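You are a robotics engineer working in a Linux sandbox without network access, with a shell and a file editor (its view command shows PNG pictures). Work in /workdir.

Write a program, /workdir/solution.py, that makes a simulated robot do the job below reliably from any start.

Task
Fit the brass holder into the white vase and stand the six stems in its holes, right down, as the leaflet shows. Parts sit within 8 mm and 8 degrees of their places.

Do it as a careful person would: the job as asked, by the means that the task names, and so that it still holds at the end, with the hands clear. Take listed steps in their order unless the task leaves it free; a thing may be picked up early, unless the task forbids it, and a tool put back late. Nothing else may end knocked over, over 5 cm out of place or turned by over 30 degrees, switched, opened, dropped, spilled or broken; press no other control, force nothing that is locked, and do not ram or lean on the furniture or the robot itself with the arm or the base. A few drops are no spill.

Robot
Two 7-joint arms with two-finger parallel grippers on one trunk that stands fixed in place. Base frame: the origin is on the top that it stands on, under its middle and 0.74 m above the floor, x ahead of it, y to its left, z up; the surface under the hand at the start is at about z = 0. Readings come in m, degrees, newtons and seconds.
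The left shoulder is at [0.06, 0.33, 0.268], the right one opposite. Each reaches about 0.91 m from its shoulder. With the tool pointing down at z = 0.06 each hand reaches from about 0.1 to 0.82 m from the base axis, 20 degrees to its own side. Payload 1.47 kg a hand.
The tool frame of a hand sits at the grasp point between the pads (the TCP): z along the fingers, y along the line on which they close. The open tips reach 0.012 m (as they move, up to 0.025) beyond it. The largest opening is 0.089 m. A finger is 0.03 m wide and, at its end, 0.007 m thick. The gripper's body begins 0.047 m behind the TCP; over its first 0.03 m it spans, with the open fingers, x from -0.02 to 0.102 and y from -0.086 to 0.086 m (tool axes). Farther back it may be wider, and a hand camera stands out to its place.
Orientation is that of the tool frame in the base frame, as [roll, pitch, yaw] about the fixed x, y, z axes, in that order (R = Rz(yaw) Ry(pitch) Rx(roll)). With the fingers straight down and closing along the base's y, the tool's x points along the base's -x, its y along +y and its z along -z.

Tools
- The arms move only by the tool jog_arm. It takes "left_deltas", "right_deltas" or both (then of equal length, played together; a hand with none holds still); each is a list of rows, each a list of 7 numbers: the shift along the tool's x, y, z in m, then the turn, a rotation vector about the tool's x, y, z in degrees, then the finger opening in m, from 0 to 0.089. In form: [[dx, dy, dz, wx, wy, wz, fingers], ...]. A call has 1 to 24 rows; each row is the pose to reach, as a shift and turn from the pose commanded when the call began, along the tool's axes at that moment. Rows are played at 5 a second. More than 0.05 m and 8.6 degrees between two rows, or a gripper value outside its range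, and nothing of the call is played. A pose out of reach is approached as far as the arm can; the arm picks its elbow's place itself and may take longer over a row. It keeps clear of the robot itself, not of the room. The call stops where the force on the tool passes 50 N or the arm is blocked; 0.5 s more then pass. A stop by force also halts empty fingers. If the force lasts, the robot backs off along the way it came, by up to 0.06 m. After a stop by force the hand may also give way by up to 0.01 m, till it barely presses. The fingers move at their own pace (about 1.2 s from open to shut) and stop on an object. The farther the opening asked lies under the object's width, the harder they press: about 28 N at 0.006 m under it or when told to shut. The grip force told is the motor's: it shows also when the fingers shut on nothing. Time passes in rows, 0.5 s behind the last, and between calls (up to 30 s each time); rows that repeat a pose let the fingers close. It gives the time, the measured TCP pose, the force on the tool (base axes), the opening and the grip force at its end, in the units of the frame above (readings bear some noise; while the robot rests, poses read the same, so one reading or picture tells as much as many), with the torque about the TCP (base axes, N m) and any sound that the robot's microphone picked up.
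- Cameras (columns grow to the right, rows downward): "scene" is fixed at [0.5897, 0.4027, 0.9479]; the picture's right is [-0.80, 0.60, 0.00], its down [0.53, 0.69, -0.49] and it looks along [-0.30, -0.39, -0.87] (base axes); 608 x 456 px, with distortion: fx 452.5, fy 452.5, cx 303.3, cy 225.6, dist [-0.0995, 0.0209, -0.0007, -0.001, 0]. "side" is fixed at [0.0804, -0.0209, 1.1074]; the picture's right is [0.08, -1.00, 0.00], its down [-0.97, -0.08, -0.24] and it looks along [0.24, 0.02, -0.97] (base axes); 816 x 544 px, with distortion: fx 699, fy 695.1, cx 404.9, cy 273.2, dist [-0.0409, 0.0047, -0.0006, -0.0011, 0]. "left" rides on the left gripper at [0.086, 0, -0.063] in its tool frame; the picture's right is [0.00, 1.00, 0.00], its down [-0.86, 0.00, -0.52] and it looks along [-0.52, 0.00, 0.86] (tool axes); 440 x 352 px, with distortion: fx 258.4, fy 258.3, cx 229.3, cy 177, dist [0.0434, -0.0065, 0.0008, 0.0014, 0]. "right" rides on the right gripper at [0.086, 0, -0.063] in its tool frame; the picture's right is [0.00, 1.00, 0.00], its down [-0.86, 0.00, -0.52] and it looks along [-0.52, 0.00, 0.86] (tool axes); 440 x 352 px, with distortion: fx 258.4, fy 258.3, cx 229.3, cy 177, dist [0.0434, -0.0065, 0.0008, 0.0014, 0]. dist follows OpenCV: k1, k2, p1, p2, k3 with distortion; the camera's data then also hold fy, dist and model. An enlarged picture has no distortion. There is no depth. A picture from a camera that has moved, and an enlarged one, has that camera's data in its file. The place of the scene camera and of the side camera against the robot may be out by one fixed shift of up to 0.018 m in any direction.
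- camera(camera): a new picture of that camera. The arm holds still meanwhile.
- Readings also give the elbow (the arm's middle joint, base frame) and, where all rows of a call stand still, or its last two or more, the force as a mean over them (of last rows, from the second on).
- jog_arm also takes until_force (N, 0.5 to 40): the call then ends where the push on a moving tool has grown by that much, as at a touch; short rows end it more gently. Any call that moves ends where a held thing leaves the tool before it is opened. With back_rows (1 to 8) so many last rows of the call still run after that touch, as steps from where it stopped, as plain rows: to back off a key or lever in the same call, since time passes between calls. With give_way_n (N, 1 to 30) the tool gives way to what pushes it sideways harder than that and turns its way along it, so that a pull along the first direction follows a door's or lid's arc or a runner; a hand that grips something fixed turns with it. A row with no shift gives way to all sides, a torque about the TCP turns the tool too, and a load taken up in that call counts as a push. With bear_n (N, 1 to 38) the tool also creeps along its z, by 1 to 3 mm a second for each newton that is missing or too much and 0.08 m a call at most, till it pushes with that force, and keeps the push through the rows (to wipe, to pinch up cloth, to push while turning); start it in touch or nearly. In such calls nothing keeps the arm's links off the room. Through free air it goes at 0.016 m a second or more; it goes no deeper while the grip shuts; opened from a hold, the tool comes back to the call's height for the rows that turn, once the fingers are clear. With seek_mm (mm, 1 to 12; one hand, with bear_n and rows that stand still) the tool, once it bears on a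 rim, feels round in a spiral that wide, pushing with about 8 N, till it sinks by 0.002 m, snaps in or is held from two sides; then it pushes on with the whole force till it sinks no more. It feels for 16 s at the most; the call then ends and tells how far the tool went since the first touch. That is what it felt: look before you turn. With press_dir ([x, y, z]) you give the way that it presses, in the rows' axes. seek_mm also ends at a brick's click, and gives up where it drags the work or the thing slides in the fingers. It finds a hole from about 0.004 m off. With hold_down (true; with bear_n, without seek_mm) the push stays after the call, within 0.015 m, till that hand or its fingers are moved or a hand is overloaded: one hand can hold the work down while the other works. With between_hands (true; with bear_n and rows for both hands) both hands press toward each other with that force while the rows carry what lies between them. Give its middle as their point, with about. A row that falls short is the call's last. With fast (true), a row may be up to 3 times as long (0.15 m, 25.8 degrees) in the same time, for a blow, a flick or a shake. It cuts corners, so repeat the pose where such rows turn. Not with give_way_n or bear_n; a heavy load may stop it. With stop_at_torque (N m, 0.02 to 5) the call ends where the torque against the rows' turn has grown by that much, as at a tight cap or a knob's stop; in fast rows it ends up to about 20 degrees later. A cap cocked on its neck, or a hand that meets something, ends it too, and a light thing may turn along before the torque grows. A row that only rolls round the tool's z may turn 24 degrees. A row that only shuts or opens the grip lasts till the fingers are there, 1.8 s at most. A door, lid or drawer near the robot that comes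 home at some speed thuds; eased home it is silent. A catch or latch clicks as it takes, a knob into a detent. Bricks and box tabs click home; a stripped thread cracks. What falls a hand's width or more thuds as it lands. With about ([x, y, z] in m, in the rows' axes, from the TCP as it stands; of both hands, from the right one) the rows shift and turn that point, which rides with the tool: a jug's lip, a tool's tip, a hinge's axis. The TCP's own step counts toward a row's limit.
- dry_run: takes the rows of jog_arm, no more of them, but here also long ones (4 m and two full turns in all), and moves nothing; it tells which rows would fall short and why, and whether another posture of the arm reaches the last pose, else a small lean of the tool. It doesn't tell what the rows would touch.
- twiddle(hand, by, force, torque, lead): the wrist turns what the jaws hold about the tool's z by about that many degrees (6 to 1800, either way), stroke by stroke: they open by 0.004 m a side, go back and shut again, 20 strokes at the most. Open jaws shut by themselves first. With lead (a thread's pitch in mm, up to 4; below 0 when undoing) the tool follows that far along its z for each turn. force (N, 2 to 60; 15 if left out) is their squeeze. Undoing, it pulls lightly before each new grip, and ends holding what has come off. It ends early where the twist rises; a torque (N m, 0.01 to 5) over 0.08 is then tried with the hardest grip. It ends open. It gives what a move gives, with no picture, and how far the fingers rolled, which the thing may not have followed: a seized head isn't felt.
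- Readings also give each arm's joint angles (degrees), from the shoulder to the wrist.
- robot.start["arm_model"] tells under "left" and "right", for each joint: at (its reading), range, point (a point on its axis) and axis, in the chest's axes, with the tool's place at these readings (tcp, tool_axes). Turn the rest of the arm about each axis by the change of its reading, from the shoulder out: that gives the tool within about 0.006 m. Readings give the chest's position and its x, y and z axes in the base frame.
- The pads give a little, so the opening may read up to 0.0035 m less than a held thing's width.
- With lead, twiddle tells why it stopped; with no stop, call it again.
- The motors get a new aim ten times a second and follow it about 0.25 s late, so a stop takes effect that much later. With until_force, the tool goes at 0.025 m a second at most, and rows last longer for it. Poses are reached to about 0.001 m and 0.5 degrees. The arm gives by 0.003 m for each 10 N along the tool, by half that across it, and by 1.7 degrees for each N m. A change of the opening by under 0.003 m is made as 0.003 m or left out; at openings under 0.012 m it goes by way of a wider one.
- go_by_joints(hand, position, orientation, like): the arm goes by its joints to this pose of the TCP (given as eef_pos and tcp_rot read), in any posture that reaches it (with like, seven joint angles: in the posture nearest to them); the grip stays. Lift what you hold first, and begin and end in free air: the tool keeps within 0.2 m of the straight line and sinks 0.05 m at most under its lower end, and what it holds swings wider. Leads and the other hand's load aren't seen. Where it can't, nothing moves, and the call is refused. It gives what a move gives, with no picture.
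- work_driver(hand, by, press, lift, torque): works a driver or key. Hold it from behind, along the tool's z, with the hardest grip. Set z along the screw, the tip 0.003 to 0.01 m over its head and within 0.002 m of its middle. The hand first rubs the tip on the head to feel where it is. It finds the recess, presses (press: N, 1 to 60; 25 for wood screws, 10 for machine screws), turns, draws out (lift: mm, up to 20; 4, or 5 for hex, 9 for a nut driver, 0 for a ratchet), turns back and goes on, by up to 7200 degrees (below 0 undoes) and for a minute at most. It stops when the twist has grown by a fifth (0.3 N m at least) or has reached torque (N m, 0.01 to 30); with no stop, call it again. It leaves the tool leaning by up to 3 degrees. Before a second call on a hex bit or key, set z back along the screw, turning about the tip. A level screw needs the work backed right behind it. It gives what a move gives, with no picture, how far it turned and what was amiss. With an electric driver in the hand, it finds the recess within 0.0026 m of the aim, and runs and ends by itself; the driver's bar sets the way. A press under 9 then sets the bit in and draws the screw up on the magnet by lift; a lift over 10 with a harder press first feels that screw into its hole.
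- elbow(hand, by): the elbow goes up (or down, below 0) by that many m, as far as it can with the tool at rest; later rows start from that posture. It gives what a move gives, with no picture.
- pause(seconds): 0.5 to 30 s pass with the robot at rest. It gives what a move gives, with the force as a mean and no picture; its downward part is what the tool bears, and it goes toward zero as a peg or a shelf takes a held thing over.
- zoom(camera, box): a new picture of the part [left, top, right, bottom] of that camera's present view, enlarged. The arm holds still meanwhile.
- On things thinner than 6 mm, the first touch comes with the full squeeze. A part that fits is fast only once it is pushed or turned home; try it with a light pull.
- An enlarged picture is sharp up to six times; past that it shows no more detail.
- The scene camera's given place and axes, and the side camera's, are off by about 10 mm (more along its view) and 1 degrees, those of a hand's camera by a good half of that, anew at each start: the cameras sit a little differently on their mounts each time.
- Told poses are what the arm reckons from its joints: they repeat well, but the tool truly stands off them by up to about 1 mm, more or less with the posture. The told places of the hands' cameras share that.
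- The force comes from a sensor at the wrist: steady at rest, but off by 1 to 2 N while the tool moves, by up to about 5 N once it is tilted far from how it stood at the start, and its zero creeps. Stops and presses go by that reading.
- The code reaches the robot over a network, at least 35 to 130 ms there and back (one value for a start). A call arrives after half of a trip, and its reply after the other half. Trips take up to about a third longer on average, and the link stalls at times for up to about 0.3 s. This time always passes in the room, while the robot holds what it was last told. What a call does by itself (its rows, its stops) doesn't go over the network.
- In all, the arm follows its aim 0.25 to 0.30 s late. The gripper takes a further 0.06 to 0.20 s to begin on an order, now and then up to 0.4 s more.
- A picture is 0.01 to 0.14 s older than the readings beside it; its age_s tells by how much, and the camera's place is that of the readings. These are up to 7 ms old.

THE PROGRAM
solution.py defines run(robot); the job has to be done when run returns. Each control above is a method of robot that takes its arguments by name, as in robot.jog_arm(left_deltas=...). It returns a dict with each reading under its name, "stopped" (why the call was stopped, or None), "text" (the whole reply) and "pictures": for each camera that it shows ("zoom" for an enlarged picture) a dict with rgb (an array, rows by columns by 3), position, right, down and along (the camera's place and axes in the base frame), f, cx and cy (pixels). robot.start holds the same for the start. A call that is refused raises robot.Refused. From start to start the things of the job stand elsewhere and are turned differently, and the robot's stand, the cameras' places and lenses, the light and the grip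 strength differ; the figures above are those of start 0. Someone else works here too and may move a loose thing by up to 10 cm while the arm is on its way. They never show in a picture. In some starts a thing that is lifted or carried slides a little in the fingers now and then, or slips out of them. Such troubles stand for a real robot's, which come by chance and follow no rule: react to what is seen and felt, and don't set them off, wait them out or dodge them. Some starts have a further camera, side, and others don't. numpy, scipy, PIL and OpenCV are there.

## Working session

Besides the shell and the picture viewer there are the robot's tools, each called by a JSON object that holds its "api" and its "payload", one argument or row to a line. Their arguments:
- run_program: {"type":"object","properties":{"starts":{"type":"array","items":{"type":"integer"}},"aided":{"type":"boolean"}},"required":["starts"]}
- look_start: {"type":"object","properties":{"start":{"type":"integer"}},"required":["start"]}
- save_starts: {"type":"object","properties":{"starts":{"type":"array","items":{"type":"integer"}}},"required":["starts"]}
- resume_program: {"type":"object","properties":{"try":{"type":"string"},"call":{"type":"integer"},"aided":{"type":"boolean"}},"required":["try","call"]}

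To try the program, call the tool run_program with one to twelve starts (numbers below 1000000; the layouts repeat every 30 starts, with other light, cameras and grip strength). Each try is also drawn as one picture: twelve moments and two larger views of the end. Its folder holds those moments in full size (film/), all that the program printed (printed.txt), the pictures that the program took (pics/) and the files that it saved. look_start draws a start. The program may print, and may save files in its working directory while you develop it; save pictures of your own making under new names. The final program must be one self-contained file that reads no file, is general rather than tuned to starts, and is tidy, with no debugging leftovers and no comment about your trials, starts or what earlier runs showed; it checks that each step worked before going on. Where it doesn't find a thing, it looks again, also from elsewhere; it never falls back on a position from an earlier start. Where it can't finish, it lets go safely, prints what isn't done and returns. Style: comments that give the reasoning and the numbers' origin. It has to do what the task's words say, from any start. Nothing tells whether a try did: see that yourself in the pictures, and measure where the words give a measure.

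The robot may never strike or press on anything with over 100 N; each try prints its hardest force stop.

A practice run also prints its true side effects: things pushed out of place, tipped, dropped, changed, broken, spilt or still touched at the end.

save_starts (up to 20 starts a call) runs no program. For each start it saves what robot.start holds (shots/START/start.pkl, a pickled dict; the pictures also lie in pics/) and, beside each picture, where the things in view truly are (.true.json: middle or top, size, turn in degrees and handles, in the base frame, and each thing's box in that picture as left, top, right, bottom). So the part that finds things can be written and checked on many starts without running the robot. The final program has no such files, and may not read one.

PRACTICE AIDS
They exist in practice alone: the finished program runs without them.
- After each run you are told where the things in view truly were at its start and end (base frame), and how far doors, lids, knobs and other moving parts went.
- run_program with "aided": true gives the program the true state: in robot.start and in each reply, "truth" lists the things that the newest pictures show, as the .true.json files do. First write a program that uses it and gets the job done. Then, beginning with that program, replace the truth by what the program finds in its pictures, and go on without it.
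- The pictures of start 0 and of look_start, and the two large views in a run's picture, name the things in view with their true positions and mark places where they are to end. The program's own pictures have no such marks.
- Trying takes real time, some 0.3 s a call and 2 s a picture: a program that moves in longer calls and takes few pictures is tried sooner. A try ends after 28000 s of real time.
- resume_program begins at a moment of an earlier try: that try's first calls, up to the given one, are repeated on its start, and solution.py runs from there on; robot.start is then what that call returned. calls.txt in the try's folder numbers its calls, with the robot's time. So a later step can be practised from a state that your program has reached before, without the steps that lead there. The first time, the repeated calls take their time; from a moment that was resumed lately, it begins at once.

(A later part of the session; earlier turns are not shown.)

```bash
cd /workdir && sed -n 330,780p solution.py
```

```text
        """Go to a posture by the joints, in pieces short enough to stay on the planned line; tells if it got there."""
        middle = (self.joints + q) / 2
        T, _, _ = self.chain.forward(np.linspace(self.joints, q, 21))
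        line = np.linspace(T[0, :3, 3], T[-1, :3, 3], 21)
        # The robot allows the tool 0.2 m off the straight line and 0.05 m under its lower end; about half is used.
        if (np.abs(q - self.joints).max() > 2.0 or np.linalg.norm(T[:, :3, 3] - line, axis=1).max() > 0.1
                or T[:, 2, 3].min() < min(line[0, 2], line[-1, 2]) - 0.03):
            return self.swing(middle, None, splits) and self.swing(q, goal, splits)
        end = T[-1] if goal is None else goal
        try:
            reply = self.robot.go_by_joints(
                hand=self.side, position=end[:3, 3].tolist(), like=np.degrees(q).tolist(),
                orientation=Rotation.from_matrix(end[:3, :3]).as_euler("xyz", degrees=True).tolist())
        except self.robot.Refused:
            return splits > 0 and self.swing(middle, None, splits - 1) and self.swing(q, goal, splits - 1)
        self.read(reply)
        arrived = distance(self.tool, end) < 0.004 and angle_between(self.tool, end) < 2
        self.aim = end if arrived else self.tool
        return arrived and np.abs(self.joints - q).max() < 0.5

    def follow(self, q, goal=None):
        """Go to a posture on a free path, and on another where the robot turns one down; tells if it got there.

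        The path keeps 0.035 m off things, or 0.015 m where it is tight."""
        for attempt in range(3):
            path = self.route(q, 0.035, attempt == 0) or self.route(q, 0.015, attempt == 0)
            if path is None:
                return False
            if all(self.swing(via) for via in path[:-1]) and self.swing(q, goal):
                return True
        return False

    def travel(self, ways, extra=0, **setting):
        """Go to the start of the best of several ways; tells which that was. `extra` adds to each way's cost."""
        extra = np.zeros(len(ways)) + extra
        # An awkward way is taken only after a wider search.
        for seeds, bearable in ((40, 7), (240, np.inf)):
            found = [f for f in self.postures(ways, seeds, **setting) if f[0] + extra[f[1]] < bearable]
            for _ in range(4):
                if not found:
                    break
                _, way, q = min(found, key=lambda f: f[0] + extra[f[1]])
                if self.follow(q, ways[way][0]):
                    return way
                extra[way] += 3
                found = [f for f in found if np.abs(f[2] - q).max() > 0.4]
        raise Trouble(f"the {self.side} arm has no free way")

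    def parked(self):
        return np.abs(self.joints - ASIDE)[:6].max() < 0.2

    def park(self):
        """Stand with the hand up and turned away, out of the other arm's way."""
        if not self.parked() and not self.follow(np.r_[ASIDE[:6], np.clip(self.joints[6], -3.5, 2.0)]):
            raise Trouble(f"the {self.side} arm has no free way back")

    def jog(self, goal=None, grip=None, step=0.03, rest=0, **options):
        """Move the tool along a straight line; tells why the move was stopped, or None."""
        goal = self.aim if goal is None else goal
        self.grip = self.grip if grip is None else grip
        # A call takes 24 rows, each of at most 0.05 m and 8.6 degrees.
        count = 1 + int(max(distance(self.aim, goal) / step, angle_between(self.aim, goal) / 7))
        way = [between(self.aim, goal, (i + 1) / count) for i in range(count)] + [goal] * rest
        for i in range(0, len(way), 24):
            steps = [inverse(self.aim) @ T for T in way[i:i + 24]]
            rows = [[*S[:3, 3].tolist(), *Rotation.from_matrix(S[:3, :3]).as_rotvec(degrees=True).tolist(), self.grip]
                    for S in steps]
            reply = self.robot.jog_arm(**{f"{self.side}_deltas": rows}, **options)
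            self.read(reply)
            self.aim = way[i:i + 24][-1]
            # The arm gives by 0.003 m for each 10 N and by 1.7 degrees for each N m; this is well over that.
            short = distance(self.tool, self.aim) > 0.008 or angle_between(self.tool, self.aim) > 3
            if reply["stopped"] or short:
                self.aim = self.tool
                return reply["stopped"] or ("it fell short" if short else None)
        return None


# ------------------------------------------------------------------ vision

# A hand camera in its tool frame (x right, y down, z along its view), as the data sheet has it.
MOUNT = frame((0.086, 0, -0.063), (-0.517, 0, 0.856), (0, 1, 0))


class View:
    """A picture, the pose of its camera, and convex bodies (sets of points) that hide parts of it."""

    def __init__(self, picture, camera, hiding=()):
        self.rgb = np.asarray(picture["rgb"], np.float32)
        self.size = np.array(self.rgb.shape[1::-1])
        self.camera, self.eye = camera, camera[:3, 3]
        self.f = np.array([picture["f"], picture.get("fy", picture["f"])])
        self.centre = np.array([picture["cx"], picture["cy"]])
        self.dist = picture.get("dist", np.zeros(5))
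        self.clear = np.pad(np.ones(self.size[::-1] - 4, np.uint8), 2)
        for points in hiding:
            cv2.fillConvexPoly(self.clear, cv2.convexHull(self.project(points).astype(np.int32)), 0)

    def project(self, points):
        local = apply(inverse(self.camera), points)
        x, y = np.moveaxis(np.clip(local[..., :2] / np.maximum(local[..., 2:], 1e-6), -1.5, 1.5), -1, 0)
        (k1, k2, p1, p2, k3), r2 = self.dist, x * x + y * y
        radial = 1 + r2 * (k1 + r2 * (k2 + r2 * k3))
        return self.centre + self.f * np.stack([x * radial + 2 * p1 * x * y + p2 * (r2 + 2 * x * x),
                                                y * radial + 2 * p2 * x * y + p1 * (r2 + 2 * y * y)], -1)

    def shows(self, points):
        pixels = np.clip(self.project(points), 0, self.size - 1).astype(int)
        return self.clear[pixels[..., 1], pixels[..., 0]] > 0

    def colours(self, points):
        pixels = self.project(points).astype(np.float32)
        flat = pixels.reshape(-1, pixels.shape[-2], 2)
        return cv2.remap(self.rgb, flat, None, cv2.INTER_LINEAR, borderMode=cv2.BORDER_REPLICATE).reshape(
            pixels.shape[:-1] + (3,))

    def log_colours(self, points):
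        """Differences between these do not change with the light's strength."""
        return np.log(self.colours(points) + 8)

    def tints(self, points, share):
        """Log colours less a share of their brightness, which shadows and shading change."""
        colours = self.log_colours(points)
        return colours - share * colours.mean(-1, keepdims=True)

    def pixel(self, point):
        """The size of a pixel at that place."""
        return apply(inverse(self.camera), point)[..., 2] / self.f[0]


def edge(a, b, sign=0, pitch=0.003):
    """Samples of a straight edge: middle, half length as a vector, and whether its left is
    brighter (1), darker (-1) or just other (0) than its right."""
    a, b = np.array(a, float), np.array(b, float)
    count = max(2, round(np.linalg.norm(b - a) / pitch))
    half = (b - a) / count / 2
    return np.c_[np.linspace(a + half, b - half, count), np.tile(half, (count, 1)), np.full(count, sign)]


def contrasts(view, T, edges, offsets):
    """How the colour changes across each edge sample at these offsets, and how a motion of T shifts the sample."""
    edges = edges[view.shows(apply(T, edges[:, :3]))]
    if not len(edges):
        return np.zeros((0, len(offsets))), np.zeros((0, 6))
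    point, half, sign = edges[:, :3], edges[:, 3:6], edges[:, 6:]
    across = unit(np.cross(half, point - apply(inverse(T), view.eye)))
    grid = (point[:, None, None] + across[:, None, None] * offsets[:, None]
            + half[:, None, None] * np.linspace(-0.8, 0.8, 5)[:, None, None])
    blur = max(0.8, 0.8 * np.median(view.pixel(apply(T, point))) / (offsets[1] - offsets[0]))
    step = 2.5 * blur * ndimage.gaussian_filter1d(view.colours(apply(T, grid)).mean(1), blur, axis=1, order=1, mode="nearest")
    height = np.where(sign, np.maximum(0, sign * step.sum(2) / np.sqrt(3)), np.linalg.norm(step, axis=2))
    return height, np.c_[across, np.cross(point, across)]


def fit(views, outline, T, spread, reach=0.012, noise=0.0005):
    """The pose near T at which a thing's outline lies on the pictures' edges, and the share of it that does.

    `outline` gives the edge samples for a camera's place in the thing's frame; `spread` is the uncertainty
    of T along and about its own axes, `noise` that of a sample. Many guesses slide to the nearest edges, and
    the best one is refined on a finer scale. Shadows and glints hide some of a true outline, so a share over
    two thirds is taken to mean that the thing is there."""
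    spread, moved = np.array(spread, float), np.zeros(6)
    for reach, guesses in ((reach, 200), (0.003, 30), (0.0015, 1)):
        offsets = np.linspace(-reach, reach, 81)
        step, index = reach / 40, np.arange(81)
        height, J = (np.concatenate(part) for part in zip(*[
            contrasts(view, T, outline(apply(inverse(T), view.eye)), offsets) for view in views]))
        if len(J) < 12:
            return T, 0.0
        before, after = np.roll(height, 1, 1), np.roll(height, -1, 1)
        # Steps under 7 grey levels are the picture's grain.
        peak = (height >= before) & (height > after) & (height > 7) & (index % 80 > 0)
        exact = offsets + step * (after - before) / np.maximum(2 * (2 * height - before - after), 1e-6)
        strength = np.where(peak, height / (height + 20), 0).astype(np.float32)
        rows = np.arange(len(J))
        x = np.random.default_rng(0).normal(0, 1, (guesses, 6)) * np.minimum(spread, reach / 2 / np.abs(J).max(0).clip(1e-3))
        x[0] = 0
        for width in (6, 3, 1.5) if guesses > 1 else (10, 6):
            pull = strength[:, None, :] * np.exp(-0.5 * ((index - index[:, None]) / width) ** 2).astype(np.float32)
            best, weight = pull.argmax(2), pull.max(2)
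            for _ in range(4):
                at = np.clip(np.rint(x @ J.T / step).astype(int) + 40, 0, 80)
                w = weight[rows, at] / (noise if guesses == 1 else 0.0005) ** 2
                target = np.where(w > 0, exact[rows, best[rows, at]], 0)
                x = np.linalg.solve((J.T * w[:, None]) @ J + np.diag(spread ** -2.0),
                                    ((w * target) @ J - moved / spread ** 2)[..., None])[..., 0]
        k = np.argmax(weight[rows, at].sum(1) - 0.5 * (((moved + x) / spread) ** 2).sum(1))
        T, moved = nudged(T, x[k]), moved + x[k]
    return T, float(np.mean((np.abs(target[k] - J @ x[k]) < 0.0005) & (weight[rows, at[k]] > 0.05)))


def corners(x, y, z):
    return np.array(list(itertools.product(x, y, z)))


def finger_bodies(opening):
    """What the fingers and their links hide, in the tool frame; the tips reach out as they close."""
    half, tip = opening / 2, 0.013 + 0.013 * np.sqrt(1 - min(opening / OPEN, 1))
    pad = np.r_[corners((-0.016, 0.016), (half - 0.001, half + 0.008), (tip,)),
                corners((-0.016, 0.016), (half - 0.001, half + 0.012), (tip - 0.04,))]
    link = np.r_[corners((-0.012, 0.014), (half, half + 0.02), (tip - 0.04,)),
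                 corners((-0.012, 0.014), (half, half + 0.04), (tip - 0.075,))]
    return [part * (1, side, 1) for part in (pad, link) for side in (1, -1)]


def finger_outline(_eye):
    """The silhouette of the fully open fingers in the tool frame: the pad's end and far side, the finger's back and tip."""
    lines = np.array([[(0.011, 0.0445, 0.0117), (-0.011, 0.0445, 0.0117)],
                      [(-0.0146, 0.0445, 0.007), (-0.0146, 0.0444, -0.022)],
                      [(0.0157, 0.0514, -0.004), (0.0157, 0.0514, 0.010)],
                      [(0.0081, 0.0581, -0.024), (0.0081, 0.058, -0.011)],
                      [(0.0157, 0.0505, 0.0106), (0.0157, 0.047, 0.0106)]])
    return np.concatenate([edge(a, b, -1, 0.0012) for a, b in np.r_[lines, lines[:, ::-1] * (1, -1, 1)]])


# The holder is a plate on a plug; its frame is at the middle of its top. Its holes, from close pictures:
# the place along the plate, the outward tilt in degrees, and the depth along the bore as felt with a stem.
PLATE = np.array([0.166, 0.052, 0.014])
PLUG = np.array([0.148, 0.037, 0.032])
HEIGHT = PLATE[2] + PLUG[2]
HOLES = [(-0.065, -32.5, 0.045), (-0.039, -19.5, 0.0417), (-0.013, -6.5, 0.0392),
         (0.013, 6.5, 0.0392), (0.039, 19.5, 0.0417), (0.065, 32.5, 0.045)]
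RIMS = np.array([[0.0132, 0.0046, 0.0045], [0.0398, 0.005, 0.0046], [0.0661, 0.0052, 0.0048]])


def holder_outline(eye):
    """The plate's edges and the holes' rims that show from there."""
    middle, half = np.array([0, 0, -PLATE[2] / 2]), PLATE / 2
    edges = []
    for i, j, k in ((0, 1, 2), (1, 2, 0), (2, 0, 1)):
        for signs in itertools.product((-1, 1), repeat=2):
            centre = middle.copy()
            centre[[j, k]] += signs * half[[j, k]]
            # How wide the two faces at this edge look; the edges of a face seen as a mere line blur together.
            facing = signs * unit(eye - centre)[[j, k]] * PLATE[[k, j]]
            if facing.max() > 0.001 and not ((facing > 0.0001) & (facing < 0.001)).any():
                along = np.eye(3)[i] * (half[i] - 0.001)
                edges.append(edge(centre - along, centre + along, pitch=0.004 if i == 0 else 0.002))
    if unit(eye)[2] > 0.2:
        angles = np.arange(12) * np.pi / 6
        ring = np.c_[np.cos(angles), np.sin(angles), np.zeros(12)]
        for x, a, b in np.r_[RIMS, RIMS * (-1, 1, 1)]:
            edges.append(np.c_[ring * (a, b, 0) + (x, 0, 0), np.cross(UP, ring) * (a, b, 0) * 0.12, np.zeros(12)])
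    return np.concatenate(edges)


def tipped_outline(eye):
    """The holder on its side, y axis up: the plate less the edge that the plug hides, and the plug's upper face."""
    plate = holder_outline(eye)
    x, y, top, bottom = PLUG[0] / 2, PLUG[1] / 2, -PLATE[2] - 0.005, -HEIGHT
    plug = [(x, y, top), (x, y, bottom), (-x, y, bottom), (-x, y, top)]
    return np.concatenate([plate[(plate[:, 1] > -y) | (plate[:, 2] > -PLATE[2] / 2)]]
                          + [edge(a, b) for a, b in zip(plug, plug[1:])])


# The vase's frame is at the middle of its rim. Of the rim: its outer and inner rounding, and its width.
VASE = np.array([0.168, 0.056, 0.085])
RIM = np.array([0.0051, 0.0037, 0.0089])


def vase_outline(eye):
    """The rim is rounded, so only its silhouettes are sharp: the outer edge of a far wall, the inner of a near one."""
    edges = []
    for i, sign in itertools.product((0, 1), (1, -1)):
        out = sign * np.eye(3)[i]
        along = np.cross(UP, out)
        for side, radius, wall in ((1, RIM[0], VASE[i] / 2), (-1, RIM[1], VASE[i] / 2 - RIM[2])):
            if side * (eye @ out - wall) < 0:
                centre = (wall - side * radius) * out - radius * UP
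                touch = centre + side * radius * unit(np.cross(along, eye - centre))
                half = side * along * (VASE[1 - i] / 2 - 0.013)
                edges.append(edge(touch - half, touch + half, 1, 0.004 if i else 0.0015))
    return np.concatenate(edges)


# A stem's frame is at its foot, z toward its head. By kind: its length, and how far the middle of its head is from the foot.
STEMS = {"long": (0.269, 0.229), "flower": (0.205, 0.193), "short": (0.204, 0.164)}
# A stalk's radius, and the height at which it lies on its rests.
STALK = 0.0022
RESTS = 0.036


def stalk_near(views, T, length, reach):
    """The frame near T whose z axis lies on a stalk for that length, and the stalk's least contrast in the pictures.

    Each picture gives the straight band of a stalk's width that differs most from both its sides.
    A stalk's contrast is 0.06 or more, that of bare brass or board about 0.01."""
    share, offsets = np.linspace(0, 1, 40)[:, None], np.linspace(-reach, reach, 61)
    ends = np.array([(a, b) for a in range(61) for b in range(61) if abs(offsets[a] - offsets[b]) < 0.1 * length])
    lines = np.rint(ends[:, 0] + share * (ends[:, 1] - ends[:, 0])).astype(int)
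    bands = offsets[:, None] + STALK * np.linspace(-1.5, 1.5, 16)
    points, rows, shifts, least = share * length * UP, [], [], 1.0
    for view in views:
        across = unit(np.cross(UP, apply(inverse(T), view.eye)))
        grid = apply(T, points[:, None, None] + bands[..., None] * across)
        left, middle, right = (part.mean(2) for part in np.split(view.tints(grid, 0.8), (3, 13), 2))
        contrast = np.sqrt(np.maximum(((middle - left) * (middle - right)).sum(-1), 0)) * view.shows(grid).all(-1)
        contrast = np.take_along_axis(contrast, lines, 1)
        best = np.sqrt(contrast).sum(0).argmax()
        least = min(least, np.median(contrast[:, best]))
        rows.append(np.c_[np.tile(across, (40, 1)), np.cross(points, across)])
        shifts.append(offsets[lines[:, best]])
    return nudged(T, np.linalg.lstsq(np.concatenate(rows), np.concatenate(shifts), rcond=1e-4)[0]), least


def foot_in(views, T, reach, beyond=0.003):
    """T moved along its z axis to where the stalk that lies on it ends, or None if no end shows within reach.

    The search goes on `beyond` that, so that a rest under the stalk does not pass for its end."""
    along = np.arange(-reach - beyond, reach + 0.03, 0.00025)
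    line = apply(T, np.outer(along, UP))
    stalk = []
    for view in views:
        across = 0.004 * unit(np.cross(T[:3, 2], T[:3, 3] - view.eye))
        left, middle, right = view.tints(np.array([line - across, line, line + across]), 0.5)
        # On the stalk the colour stands out from both sides and is like that farther up.
        apart = np.linalg.norm([middle - left, middle - right], axis=2).min(0)
        odd = np.linalg.norm(middle - np.median(middle[along > reach], 0), axis=1)
        stalk.append(apart / (apart + 0.8 * odd + 0.02) * view.shows(line))
    # In doubt, as along a shadow's edge, the end is taken to be where it is expected.
    k = np.cumsum((np.mean(stalk, 0) - 0.5 + 0.1 * np.sign(along))[::-1])[::-1].argmax()
    return T @ pose(along[k] * UP) if abs(along[k]) < reach and views[-1].shows(line[k - 8]) else None


# ------------------------------------------------------------------ search

# The grid of the views from above: about a pixel of a hand's camera at 0.4 m, and half a stalk's width.
PITCH = 0.002


def top_view(view, z):
    """The picture as seen from above on the level z: the places, their log colours, and which of them show."""
    x, y = np.meshgrid(np.arange(0, 0.7, PITCH), np.arange(-0.85, 0.7, PITCH), indexing="ij")
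    places = np.stack([x, y, np.full_like(x, z)], -1)
    shown = view.shows(places)
    left, top, width, height = cv2.boundingRect(shown.astype(np.uint8))
    part = np.s_[top:top + max(height, 2), left:left + max(width, 2)]
    return places[part], view.log_colours(places[part]), shown[part]


def blurred(image, sigma):
    return cv2.GaussianBlur(image.astype(np.float32), (0, 0), sigma / PITCH)


def peaks(score, least, apart, count):
    """The indices of the highest local maxima."""
    top = np.argwhere((score >= ndimage.maximum_filter(score, 2 * round(apart / PITCH) + 1)) & (score > least))
    return sorted(map(tuple, top), key=lambda at: -score[at])[:count]


def matches(places, feature, plus, minus, least, yaws=range(0, 180, 3), count=3):
    """Level poses at which a feature is high on one set of points and low on another, best first."""
    reach = int(np.linalg.norm(np.r_[plus, minus], axis=1).max() / PITCH) + 2
    scores = []
    for yaw in yaws:
        kernel = np.zeros((2 * reach + 1,) * 2, np.float32)
        for points, weight in ((plus, 1), (minus, -1)):
            i, j, _ = np.rint(points @ turn(UP, yaw).T / PITCH).astype(int).T + reach
            np.add.at(kernel, (i, j), weight / len(points))
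        scores.append(cv2.filter2D(feature.astype(np.float32), -1, kernel, borderType=cv2.BORDER_CONSTANT))
    score, best = np.max(scores, 0), np.argmax(scores, 0)
    return [(pose(places[at], turn(UP, yaws[best[at]])), score[at]) for at in peaks(score, least, 0.01, count)]


def holder_guesses(view, z):
    """Six dark spots in a row, with none between and beside them."""
    places, colours, shown = top_view(view, z)
    grey = colours[..., :2].mean(-1)
    dark = np.clip(blurred(blurred(grey, 0.005) - grey, 0.002) / 0.06, 0, 1) * shown
    holes = np.r_[RIMS, -RIMS] * (1, 0, 0)
    around = np.concatenate([holes + step for step in ((0.013, 0, 0), (-0.013, 0, 0), (0, 0.013, 0), (0, -0.013, 0))])
    return matches(places, dark, holes, around, 0.3)


def tipped_guesses(view):
    """On its side the holder's top faces 13 degrees upward, or 30 with the plate on a board's edge. The plate's side
    is then a bar 0.057 m up that is brighter and less red than cork and wood; where it is dull, the holes may show."""
    places, colours, shown = top_view(view, 0.057)
    pale = blurred(2 * colours[..., 1] - colours[..., 0], 0.0015)
    narrow = np.minimum(ndimage.white_tophat(pale, round(0.022 / PITCH)) / 0.2, 1) * shown
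    along = np.arange(-0.078, 0.079, PITCH)
    bar, beside = corners(along, (-0.004, 0, 0.004), (0,)), corners(along, (-0.015, -0.011, 0.011, 0.015), (0,))
    marks = [(T, (0, PLATE[1] / 2, -PLATE[2] / 2)) for T, _ in matches(places, narrow, bar, beside, 0.55, count=4)]
    marks += [(T, (0, 0, 0)) for T, score in holder_guesses(view, 0.036) if score > 0.6]
    for (T, mark), yaw, rise in itertools.product(marks, (0, 180), (13, 30)):
        yield T @ spun(UP, yaw) @ spun((1, 0, 0), 90 - rise) @ inverse(pose(mark))


def vase_guesses(view):
    """A ring that is brighter in blue than what lies in and around it."""
    places, colours, shown = top_view(view, VASE[2])
    blue = colours[..., 2]
    bright = np.clip((blurred(blue, 0.002) - blurred(blue, 0.01)) / 0.1, -1, 1) * shown

    def ring(inset):
        x, y, _ = VASE / 2 - inset
        points = np.array([(x, y, 0), (-x, y, 0), (-x, -y, 0), (x, -y, 0)])
        return np.concatenate([edge(a, b)[:, :3] for a, b in zip(points, np.roll(points, 1, 0))])
    return matches(places, bright, ring(RIM[2] / 2), np.r_[ring(0.016), ring(-0.007)], 0.5)


def leaflet_guesses(view):
    """The leaflet's front edge: a long straight step from the table's wood to white paper."""
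    places, colours, shown = top_view(view, 0.002)
    step = blurred(np.roll(colours, -3, 0) - np.roll(colours, 3, 0), 0.002)
    white = np.minimum(step[..., 2], step[..., 2] - step[..., 0])
    white = np.clip(white / 0.2, 0, 1) * ndimage.minimum_filter(shown, 9, mode="constant")
    line = edge((0, -0.16, 0), (0, 0.16, 0))[:, :3]
    return matches(places, white, line, line - (0.015, 0, 0), 0.2, range(-20, 21))


def leafy(colours):
    """Leaves are 0.16 greener (in log colour) than red and than blue; boards and wood under 0.06."""
    return np.clip((colours[..., 1] - colours[..., [0, 2]].max(-1) - 0.06) / 0.05, 0, 1)


def heads_in(view):
    """What may be a flower's ball or a sprig's leaves: the place, the ways its stalk may lead, and the kinds."""
    places, colours, shown = top_view(view, RESTS)
    yellow = colours[..., :2].min(-1) - colours[..., 2]
    # A ball is a spot of 0.024 m that is far yellower than what lies round it.
    ball = (blurred(yellow, 0.005) - blurred(yellow, 0.02)) * shown
    for at in peaks(ball, 0.4, 0.015, 6):
        yield places[at], np.arange(0, 360, 1.5), ("flower",)
    # The leaves fill a patch of 0.08 by 0.03 m along the stalk.
    along, beside = np.arange(-0.04, 0.041, PITCH), np.array([-0.012, -0.008, -0.004, 0.004, 0.008, 0.012])
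    around = np.r_[corners(along + 0.06 * np.sign(along), beside, (0,)), corners(along, beside + 0.018 * np.sign(beside), (0,))]
    for T, _ in matches(places, blurred(leafy(colours) * shown, 0.004), corners(along, beside, (0,)), around, 0.06,
                        range(0, 180, 6), 8):
        yaw = np.degrees(np.arctan2(T[1, 0], T[0, 0]))
        yield T[:3, 3], yaw + np.r_[-15:15.1:1.5, 165:195.1:1.5], ("short", "long")


def ridge(view, points, across):
    """How much the colour at the points differs from that on both sides of them."""
    left, middle, right = (view.log_colours(points + side * across) for side in (-1, 0, 1))
    return np.sqrt(np.maximum(((middle - left) * (middle - right)).sum(-1), 0)) * view.shows(points)


def best_stalk(view, head, yaws, along):
    """Of the lines that lead away from next to the head, the one that looks most like a stalk: a point, its yaw, its ridge."""
    ways = np.array([heading(yaw) for yaw in yaws])[:, None, None]
    across = np.cross(UP, ways)
    starts = head + across * np.arange(-0.004, 0.0041, 0.001)[:, None, None]
    lines = starts + ways * along[:, None]
    strength = np.minimum(ridge(view, lines, 0.005 * across) / 0.3, 1)
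    i, j = np.unravel_index(strength.sum(-1).argmax(), strength.shape[:2])
    return starts[i, j, 0], yaws[i], strength[i, j]


def stems_in(view):
```

```bash
cd /workdir && sed -n 780,1130p solution.py
```

```text
def stems_in(view):
    """The stems that lie in a picture from above, as (kind, pose, score)."""
    along = np.arange(0.05, 0.222, 0.003)
    near, far = along < 0.135, along > 0.18
    for head, yaws, kinds in heads_in(view):
        _, yaw, _ = best_stalk(view, head, yaws, along[near])
        head, yaw, strength = best_stalk(view, head, yaw + np.arange(-4, 4.1, 0.25), along)
        way, score = heading(yaw), strength[near].mean()
        # Whether the stalk goes on past a short sprig's foot tells the sprigs apart: there
        # a long one has over half of its ridge, a short one under a fifth.
        kind = kinds[-1] if strength[far].mean() > 0.35 * score else kinds[0]
        line = lambda first, last: head + np.outer(np.arange(first, last, PITCH), way)
        leaves = [leafy(view.log_colours(line(-0.04, 0.04) + side * np.cross(UP, way))).mean() for side in (-0.008, 0.008)]
        red, green, _ = np.median(view.log_colours(line(0.05, 0.135)), 0)
        # A flower has a bright green stalk; a sprig has a duller brown one, and leaves on both its sides.
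        right = score > 0.7 and green > red - 0.03 if kind == "flower" else score > 0.45 and green < red and min(leaves) > 0.05
        if right and view.shows(line(-0.01, 0.2) if kind == "flower" else line(-0.04, along[-1])).all():
            yield kind, frame(head + STEMS[kind][1] * way, -way, UP), score


# ------------------------------------------------------------------- hands

class Hand(Arm):
    """An arm with its camera, and the pose in the tool frame of what it holds."""

    def __init__(self, robot, side, room):
        super().__init__(robot, side, room)
        self.lens = robot.start["pictures"][side]
        self.mount, self.calibrated = MOUNT, False
        self.held = self.origin = None

    def picture(self, at=None, times=1):
        """The whole picture, or a part about a place, enlarged."""
        if at is None:
            return self.robot.camera(camera=self.side)["pictures"][self.side]
        whole = View(self.lens, self.tool @ self.mount)
        half = whole.size / 2 / times
        middle = np.clip(whole.project(at), half, whole.size - half)
        box = np.rint(np.r_[middle - half, middle + half]).astype(int).tolist()
        return self.robot.zoom(camera=self.side, box=box)["pictures"]["zoom"]

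    def view(self, picture):
        return View(picture, self.tool @ self.mount, [apply(self.tool, body) for body in finger_bodies(self.opening)])

    def look(self, at=None, times=1):
        return self.view(self.picture(at, times))

    def calibrate(self):
        """The camera sits some 0.006 m off its told place; the open fingers in its picture show where it truly is."""
        T, _ = fit([View(self.picture(), MOUNT)], finger_outline, np.eye(4), [0.009] * 3 + [0.008] * 3, 0.02)
        self.mount = inverse(T) @ MOUNT
        views = [View(self.picture(apply(self.tool, (0, y, -0.003)), 3), MOUNT) for y in (-0.045, 0.045)]
        T, support = fit(views, finger_outline, T, [0.002] * 3 + [0.01] * 3, 0.004, 0.0001)
        self.calibrated = support > 0.7
        self.mount = inverse(T) @ MOUNT if self.calibrated else MOUNT

    def move(self, goal=None, **options):
        """Jog through free air."""
        why = self.jog(goal, **options)
        if why:
            raise Trouble(f"the {self.side} hand was stopped: {why}")

    def rise(self, height):
        self.move(shifted(self.aim, height * UP))

    def take(self, T, balls, width):
        """Close the fingers on the thing at T; their opening tells if they have it."""
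        self.jog(grip=0.0)
        self.grip = self.opening
        if abs(self.opening - width) > 0.002:
            found = self.opening
            self.release(width + 0.015)
            self.rise(0.08)
            raise Trouble(f"the {self.side} fingers closed to {found:.4f} m, not to {width} m")
        self.origin, self.held, self.width, self.grip = T, inverse(self.tool) @ T, self.opening, 0.0
        self.load = carried(self.held, balls)

    def release(self, opening):
        self.load = NOTHING
        self.jog(grip=opening)

    def carry(self, T, **options):
        """Jog what is held to a pose."""
        return self.jog(T @ inverse(self.held), **options)

    def set_down(self, most=0.5):
        """Lower what is held till it touches, and let go of it."""
        if len(self.load):
            self.jog(shifted(self.aim, -min(most, self.aim[2, 3]) * UP), step=0.004, until_force=4)
            self.release(self.width + 0.015)
            self.rise(0.08)

    def put_back(self):
        """Set what is held down where it was taken."""
        if len(self.load):
            over = shifted(self.origin @ inverse(self.held), 0.015 * UP)
            self.travel([[shifted(over, 0.075 * UP), over]], close=(), tips=finger_balls(self.width))
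            self.jog(over, until_force=4)
            self.set_down(0.018)


# ------------------------------------------------------------------- plans

DOWN = np.diag([-1.0, 1.0, -1.0])
# The height of the plate's top when it lies on the vase's rim.
SEATED = VASE[2] + PLATE[2]
HOLDER_BALLS = np.concatenate([beads((-0.068, y, z), (0.068, y, z), 0.02, 6) for y in (-0.011, 0.011) for z in (-0.01, -0.031)])
# The opening for the plate: 0.005 m to spare on each side.
WIDE = PLATE[1] + 0.01
# A stem is gripped this far from its foot: over the deepest bore and under the lowest leaves.
GRIPPED = 0.088
# The opening for a stalk: 0.007 m to spare on each side, and narrow enough to pass between its neighbours.
AJAR = 0.018
# The holes of each kind, in the leaflet's order.
PAIRS = {"long": (2, 3), "flower": (1, 4), "short": (0, 5)}
# Where the hand may stand round a hole, in degrees from its outer side. Across the row it is clearest
# of the other stems, and its camera sees most of the plate.
SIDES = [90, -90, 105, -105, 75, -75, 60, -60, 45, -45, 30, -30, 15, -15, 0]


def level(T, z):
    return frame((*T[:2, 3], z), UP, T[:3, 0])


def back(tool, by):
    return tool @ pose((0, 0, -by))


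def facing(T, like):
    """Of the two ways round for the holder or the vase, the one nearer to another pose."""
    return min(T, T @ spun(UP, 180), key=lambda way: angle_between(way, like))


def holder_grasps(H):
    """From above, across the plate; the fingertips reach 0.004 m past its underside, which leaves room for a slide."""
    return [H @ pose((0, 0, 0.003), turn(UP, yaw) @ DOWN) for yaw in (0, 180)]


def holder_ways(H):
    """Two places to look from, then down to the grasp."""
    return [[g @ pose((0, side, -0.11)), back(g, 0.11), g] for g in holder_grasps(H) for side in (0.06, -0.06)]


def tipped_ways(H):
    """Down over a holder on its side, to grip it across plate and plug; the fingertips end 0.007 m above its middle."""
    grasps = [H @ frame((0, 0.029, -HEIGHT / 2), (0, -1, 0), (x, 0, 0)) for x in (1, -1)]
    return [[back(g, 0.09), g, shifted(g, 0.09 * UP)] for g in grasps]


def righting_way(H, grasp):
    """How a holder that is gripped on its side comes to stand at H. Pushed from lying flat it would only slide.

    It is set on the plug's edge 48 degrees from upright. The fingers open by 0.01 m, and the tip on its top leads it
    on to 18 degrees, from where its weight takes it; meanwhile the hand comes upright, from under the plug."""
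    def about(point, degrees):
        return pose(point) @ spun((1, 0, 0), degrees) @ inverse(pose(point))

    pivot, tip = (0, -PLUG[1] / 2, -HEIGHT), (0, 0.007, 0)
    down = H @ about(pivot, 48) @ grasp
    push = [H @ about(pivot, 48 - 30 * s) @ about(tip, 72 * s) @ pose(-0.005 * UP) @ grasp for s in np.linspace(0, 1, 4)]
    return [shifted(down, 0.09 * UP), shifted(down, 0.012 * UP), down, *push, shifted(push[-1], 0.07 * UP)]


def vase_ways(V):
    """Two places from which the camera sees the vase past the held holder, then down into it."""
    return [[g @ pose((0.015, side, -0.09)), g @ pose((0.015, -side, -0.09)), back(g, 0.05), back(g, 0.005)]
            for g in holder_grasps(level(V, SEATED)) for side in (0.1, -0.1)]


def stem_balls(kind):
    """The stalk, and the ball or the leaves, in the stem's frame."""
    length = STEMS[kind][0]
    if kind == "flower":
        return np.r_[beads(0.003 * UP, (length - 0.03) * UP, 0.004, 14), [(0, 0, length - 0.012, 0.012)]]
    return np.r_[beads(0.003 * UP, (length - 0.09) * UP, 0.004, 11),
                 beads((length - 0.072) * UP, (length - 0.012) * UP, 0.019, 4)]


def stem_grasp(lean):
    """The tool in a stem's frame. It leans toward the foot, so that the camera sees the foot and clears the vase."""
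    c, s = np.cos(np.radians(lean)), np.sin(np.radians(lean))
    return back(frame(GRIPPED * UP, (-c, 0, -s), (s, 0, -c)), 0.012)


def pick_ways(S, grasp):
    """Two places to look from, down to the grasp and up; straight from above is preferred to a little from the side."""
    ways, extra = [], []
    for roll, side in itertools.product((0, 15, -15), (0.035, -0.035)):
        g = S @ spun(UP, roll) @ grasp
        looks = [shifted(g, 0.08 * UP + S[:3, :3] @ (0, y, 0.04)) for y in (side, -side)]
        ways.append(looks + [shifted(g, 0.05 * UP), g, shifted(g, 0.09 * UP)])
        extra.append(0.1 * abs(roll))
    return ways, extra


def hole_pose(H, k, side=90):
    """The frame of a stem whose foot is at a hole's mouth, with its x axis toward that side."""
    x, tilt, _ = HOLES[k]
    return H @ pose((x, 0, 0), turn((0, 1, 0), tilt)) @ spun(UP, side + (180 if x < 0 else 0))


def standing_balls(H, k, kind):
    return carried(back(hole_pose(H, k), HOLES[k][2]), stem_balls(kind))


def place_ways(H, k, grasp):
    """A place to look from, over the hole, into it, and away; and each side's extra cost."""
    ways = []
    for side in SIDES:
        over, home = (hole_pose(H, k, side) @ pose(z * UP) @ grasp for z in (0.012, -HOLES[k][2]))
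        ways.append([over @ pose((0.018, 0, -0.052)), over, home, back(home, 0.06)])
    return ways, [(0.016 * (abs(side) - 90)) ** 2 for side in SIDES]


def cheapest(hand, ways, extra=0, **setting):
    """The cost of the hand's best way, with the other arm out of the way; 99 if it has none."""
    extra = np.zeros(len(ways)) + extra
    return min((cost + extra[way] for cost, way, _ in hand.postures(ways, near=READY, other=ASIDE, **setting)), default=99)


# --------------------------------------------------------------------- job

# Places from which the hands' cameras, looking down, cover the table within reach.
SPOTS = np.array([(0.35, 0.1, 0.42), (0.35, 0.3, 0.42), (0.37, -0.12, 0.42), (0.35, -0.33, 0.42), (0.34, -0.53, 0.42)])


class Stem:
    def __init__(self, kind, T):
        self.kind, self.pose = kind, T

    def head(self):
        return apply(self.pose, STEMS[self.kind][1] * UP)


class Job:
    def __init__(self, robot):
        self.robot, self.room = robot, Room()
        self.left, self.right = self.hands = [Hand(robot, side, self.room) for side in ("left", "right")]
        self.left.other, self.right.other = self.right, self.left
        self.holder = self.vase = None
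        self.seated = False
        self.lying, self.standing = [], {}
        self.attempts, self.troubles = collections.Counter(), collections.Counter()

    # What is where

    def furnish(self):
        """Tell the arms' planner where things are."""
        room = self.room
        room.things = {"stand": room.things["stand"]}
        room.things.update({stem: carried(stem.pose, stem_balls(stem.kind)) for stem in self.lying})
        room.light = self.lying
        room.things.update({k: standing_balls(self.holder, k, kind) for k, kind in self.standing.items()})
        if self.seated:
            self.vase = level(self.holder, VASE[2])
        elif self.holder is not None:
            room.things["holder"] = carried(self.holder, HOLDER_BALLS)
        if self.vase is not None:
            room.boxes["vase"] = level(self.vase, SEATED / 2), (*VASE[:2], SEATED)

    def on_table(self, point):
        """The leaflet's drawings of the parts are not the parts."""
        return self.room.leaflet is None or apply(inverse(self.room.leaflet), point)[0] < 0.01

    def find_leaflet(self, views):
        found = [(score, T) for view in views for T, score in leaflet_guesses(view) if score > 0.5]
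        if found:
            self.room.leaflet = max(found, key=lambda f: f[0])[1]

    def find_holder(self, views):
        """Its top is at one of three heights: on the table or a board, in the vase, or on the vase's rim."""
        found = []
        for view, z in itertools.product(views, (0.052, SEATED, 0.125)):
            for T, score in holder_guesses(view, z):
                if score > 0.8 and self.on_table(T[:3, 3]):
                    T, support = fit([view], holder_outline, T, [0.004, 0.004, 0.006, 0.06, 0.08, 0.04])
                    found += [(score + support, T)] * (support > 0.65)
        return max(found, key=lambda f: f[0], default=(0, None))[1]

    def find_tipped_holder(self, views):
        """From afar a board's edge or the vase's rim can pass for the holder on its side; two close views tell."""
        spread = [0.004, 0.006, 0.006, 0.12, 0.04, 0.06]
        found = [fit([view], tipped_outline, T, spread) for view in views for T in tipped_guesses(view)
                 if self.on_table(T[:3, 3]) and distance(level(T, VASE[2]), self.vase) > 0.075]
        for _ in range(3):
            T, support = max(found, key=lambda f: f[1], default=(None, 0))
            if support < 0.75:
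                break
            found = [f for f in found if distance(f[0], T) > 0.06]
            close = list(self.look_down([(*T[:2, 3] + aside, 0.3) for aside in (-0.02, 0.02)]))
            guesses = [T] + [guess for view in close for guess in tipped_guesses(view) if distance(guess, T) < 0.08]
            H, support = max((fit(close or views, tipped_outline, guess, spread) for guess in guesses), key=lambda f: f[1])
            if support > 0.75 and H[2, 3] < 0.05:
                return H
        return None

    def find_vase(self, views):
        found = []
        for view in views:
            for T, score in vase_guesses(view):
                if score > 1.1 and self.on_table(T[:3, 3]):
                    T, support = fit([view], vase_outline, T, [0.004, 0.004, 0.001, 0.002, 0.002, 0.04])
                    found += [(score, level(T, VASE[2]))] * (support > 0.8)
        return max(found, key=lambda f: f[0], default=(0, None))[1]

    def find_stems(self, views):
        """A stem is of the kind that most pictures show; one taken from straight above it places it best."""
        found = [(Stem(kind, T), score, view.eye) for view in views for kind, T, score in stems_in(view)]
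        found.sort(key=lambda f: np.linalg.norm((f[0].head() - f[2])[:2]) - f[1])
        seen = [stem for stem, _, _ in found if self.on_table(stem.head())]
        groups, stems = [], []
        while seen:
            groups.append([stem for stem in seen if np.linalg.norm(stem.head() - seen[0].head()) < 0.03])
            seen = [stem for stem in seen if stem not in groups[-1]]
        for group in sorted(groups, key=len, reverse=True):
            stem = max(group, key=lambda stem: sum(other.kind == stem.kind for other in group))
            if ([other.kind for other in stems] + list(self.standing.values())).count(stem.kind) < 2:
                stems.append(stem)
        return stems

    def note_holder(self, H, slack):
        """Its two ends look alike; the holes keep their numbers if the end nearer to the former one is taken."""
        if self.holder is not None:
            H = facing(H, self.holder)
        self.seated = abs(H[2, 3] - SEATED) < slack and H[2, 2] > np.cos(np.radians(5))
        self.holder = level(H, SEATED) if self.seated else H
        self.furnish()

    def look_down(self, spots):
        """Views straight down from those of the places that a hand gets to."""
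        for spot in spots:
            hand = self.left if spot[1] > 0 else self.right
            yaws = np.array([0, 25, -25, 60, -60])
            try:
                self.use(hand, OPEN)
                hand.travel([[frame(spot, -UP, heading(90 + yaw)) @ inverse(MOUNT)] for yaw in yaws], 0.025 * abs(yaws))
            except Trouble:
                continue
            if not hand.calibrated:
                hand.calibrate()
            yield hand.look()

    def survey(self):
        """Look down on the table from several places, and from more of them while something is missing."""
        views = []
        for shift in ((0, 0, 0), (0.08, 0.09, 0.02), (-0.06, -0.09, 0.04), (0.1, -0.08, 0)):
            new = list(self.look_down(SPOTS + shift))
            views += new
            self.find_leaflet(views)
            holder, vase = self.find_holder(views), self.find_vase(views)
            if holder is not None:
```

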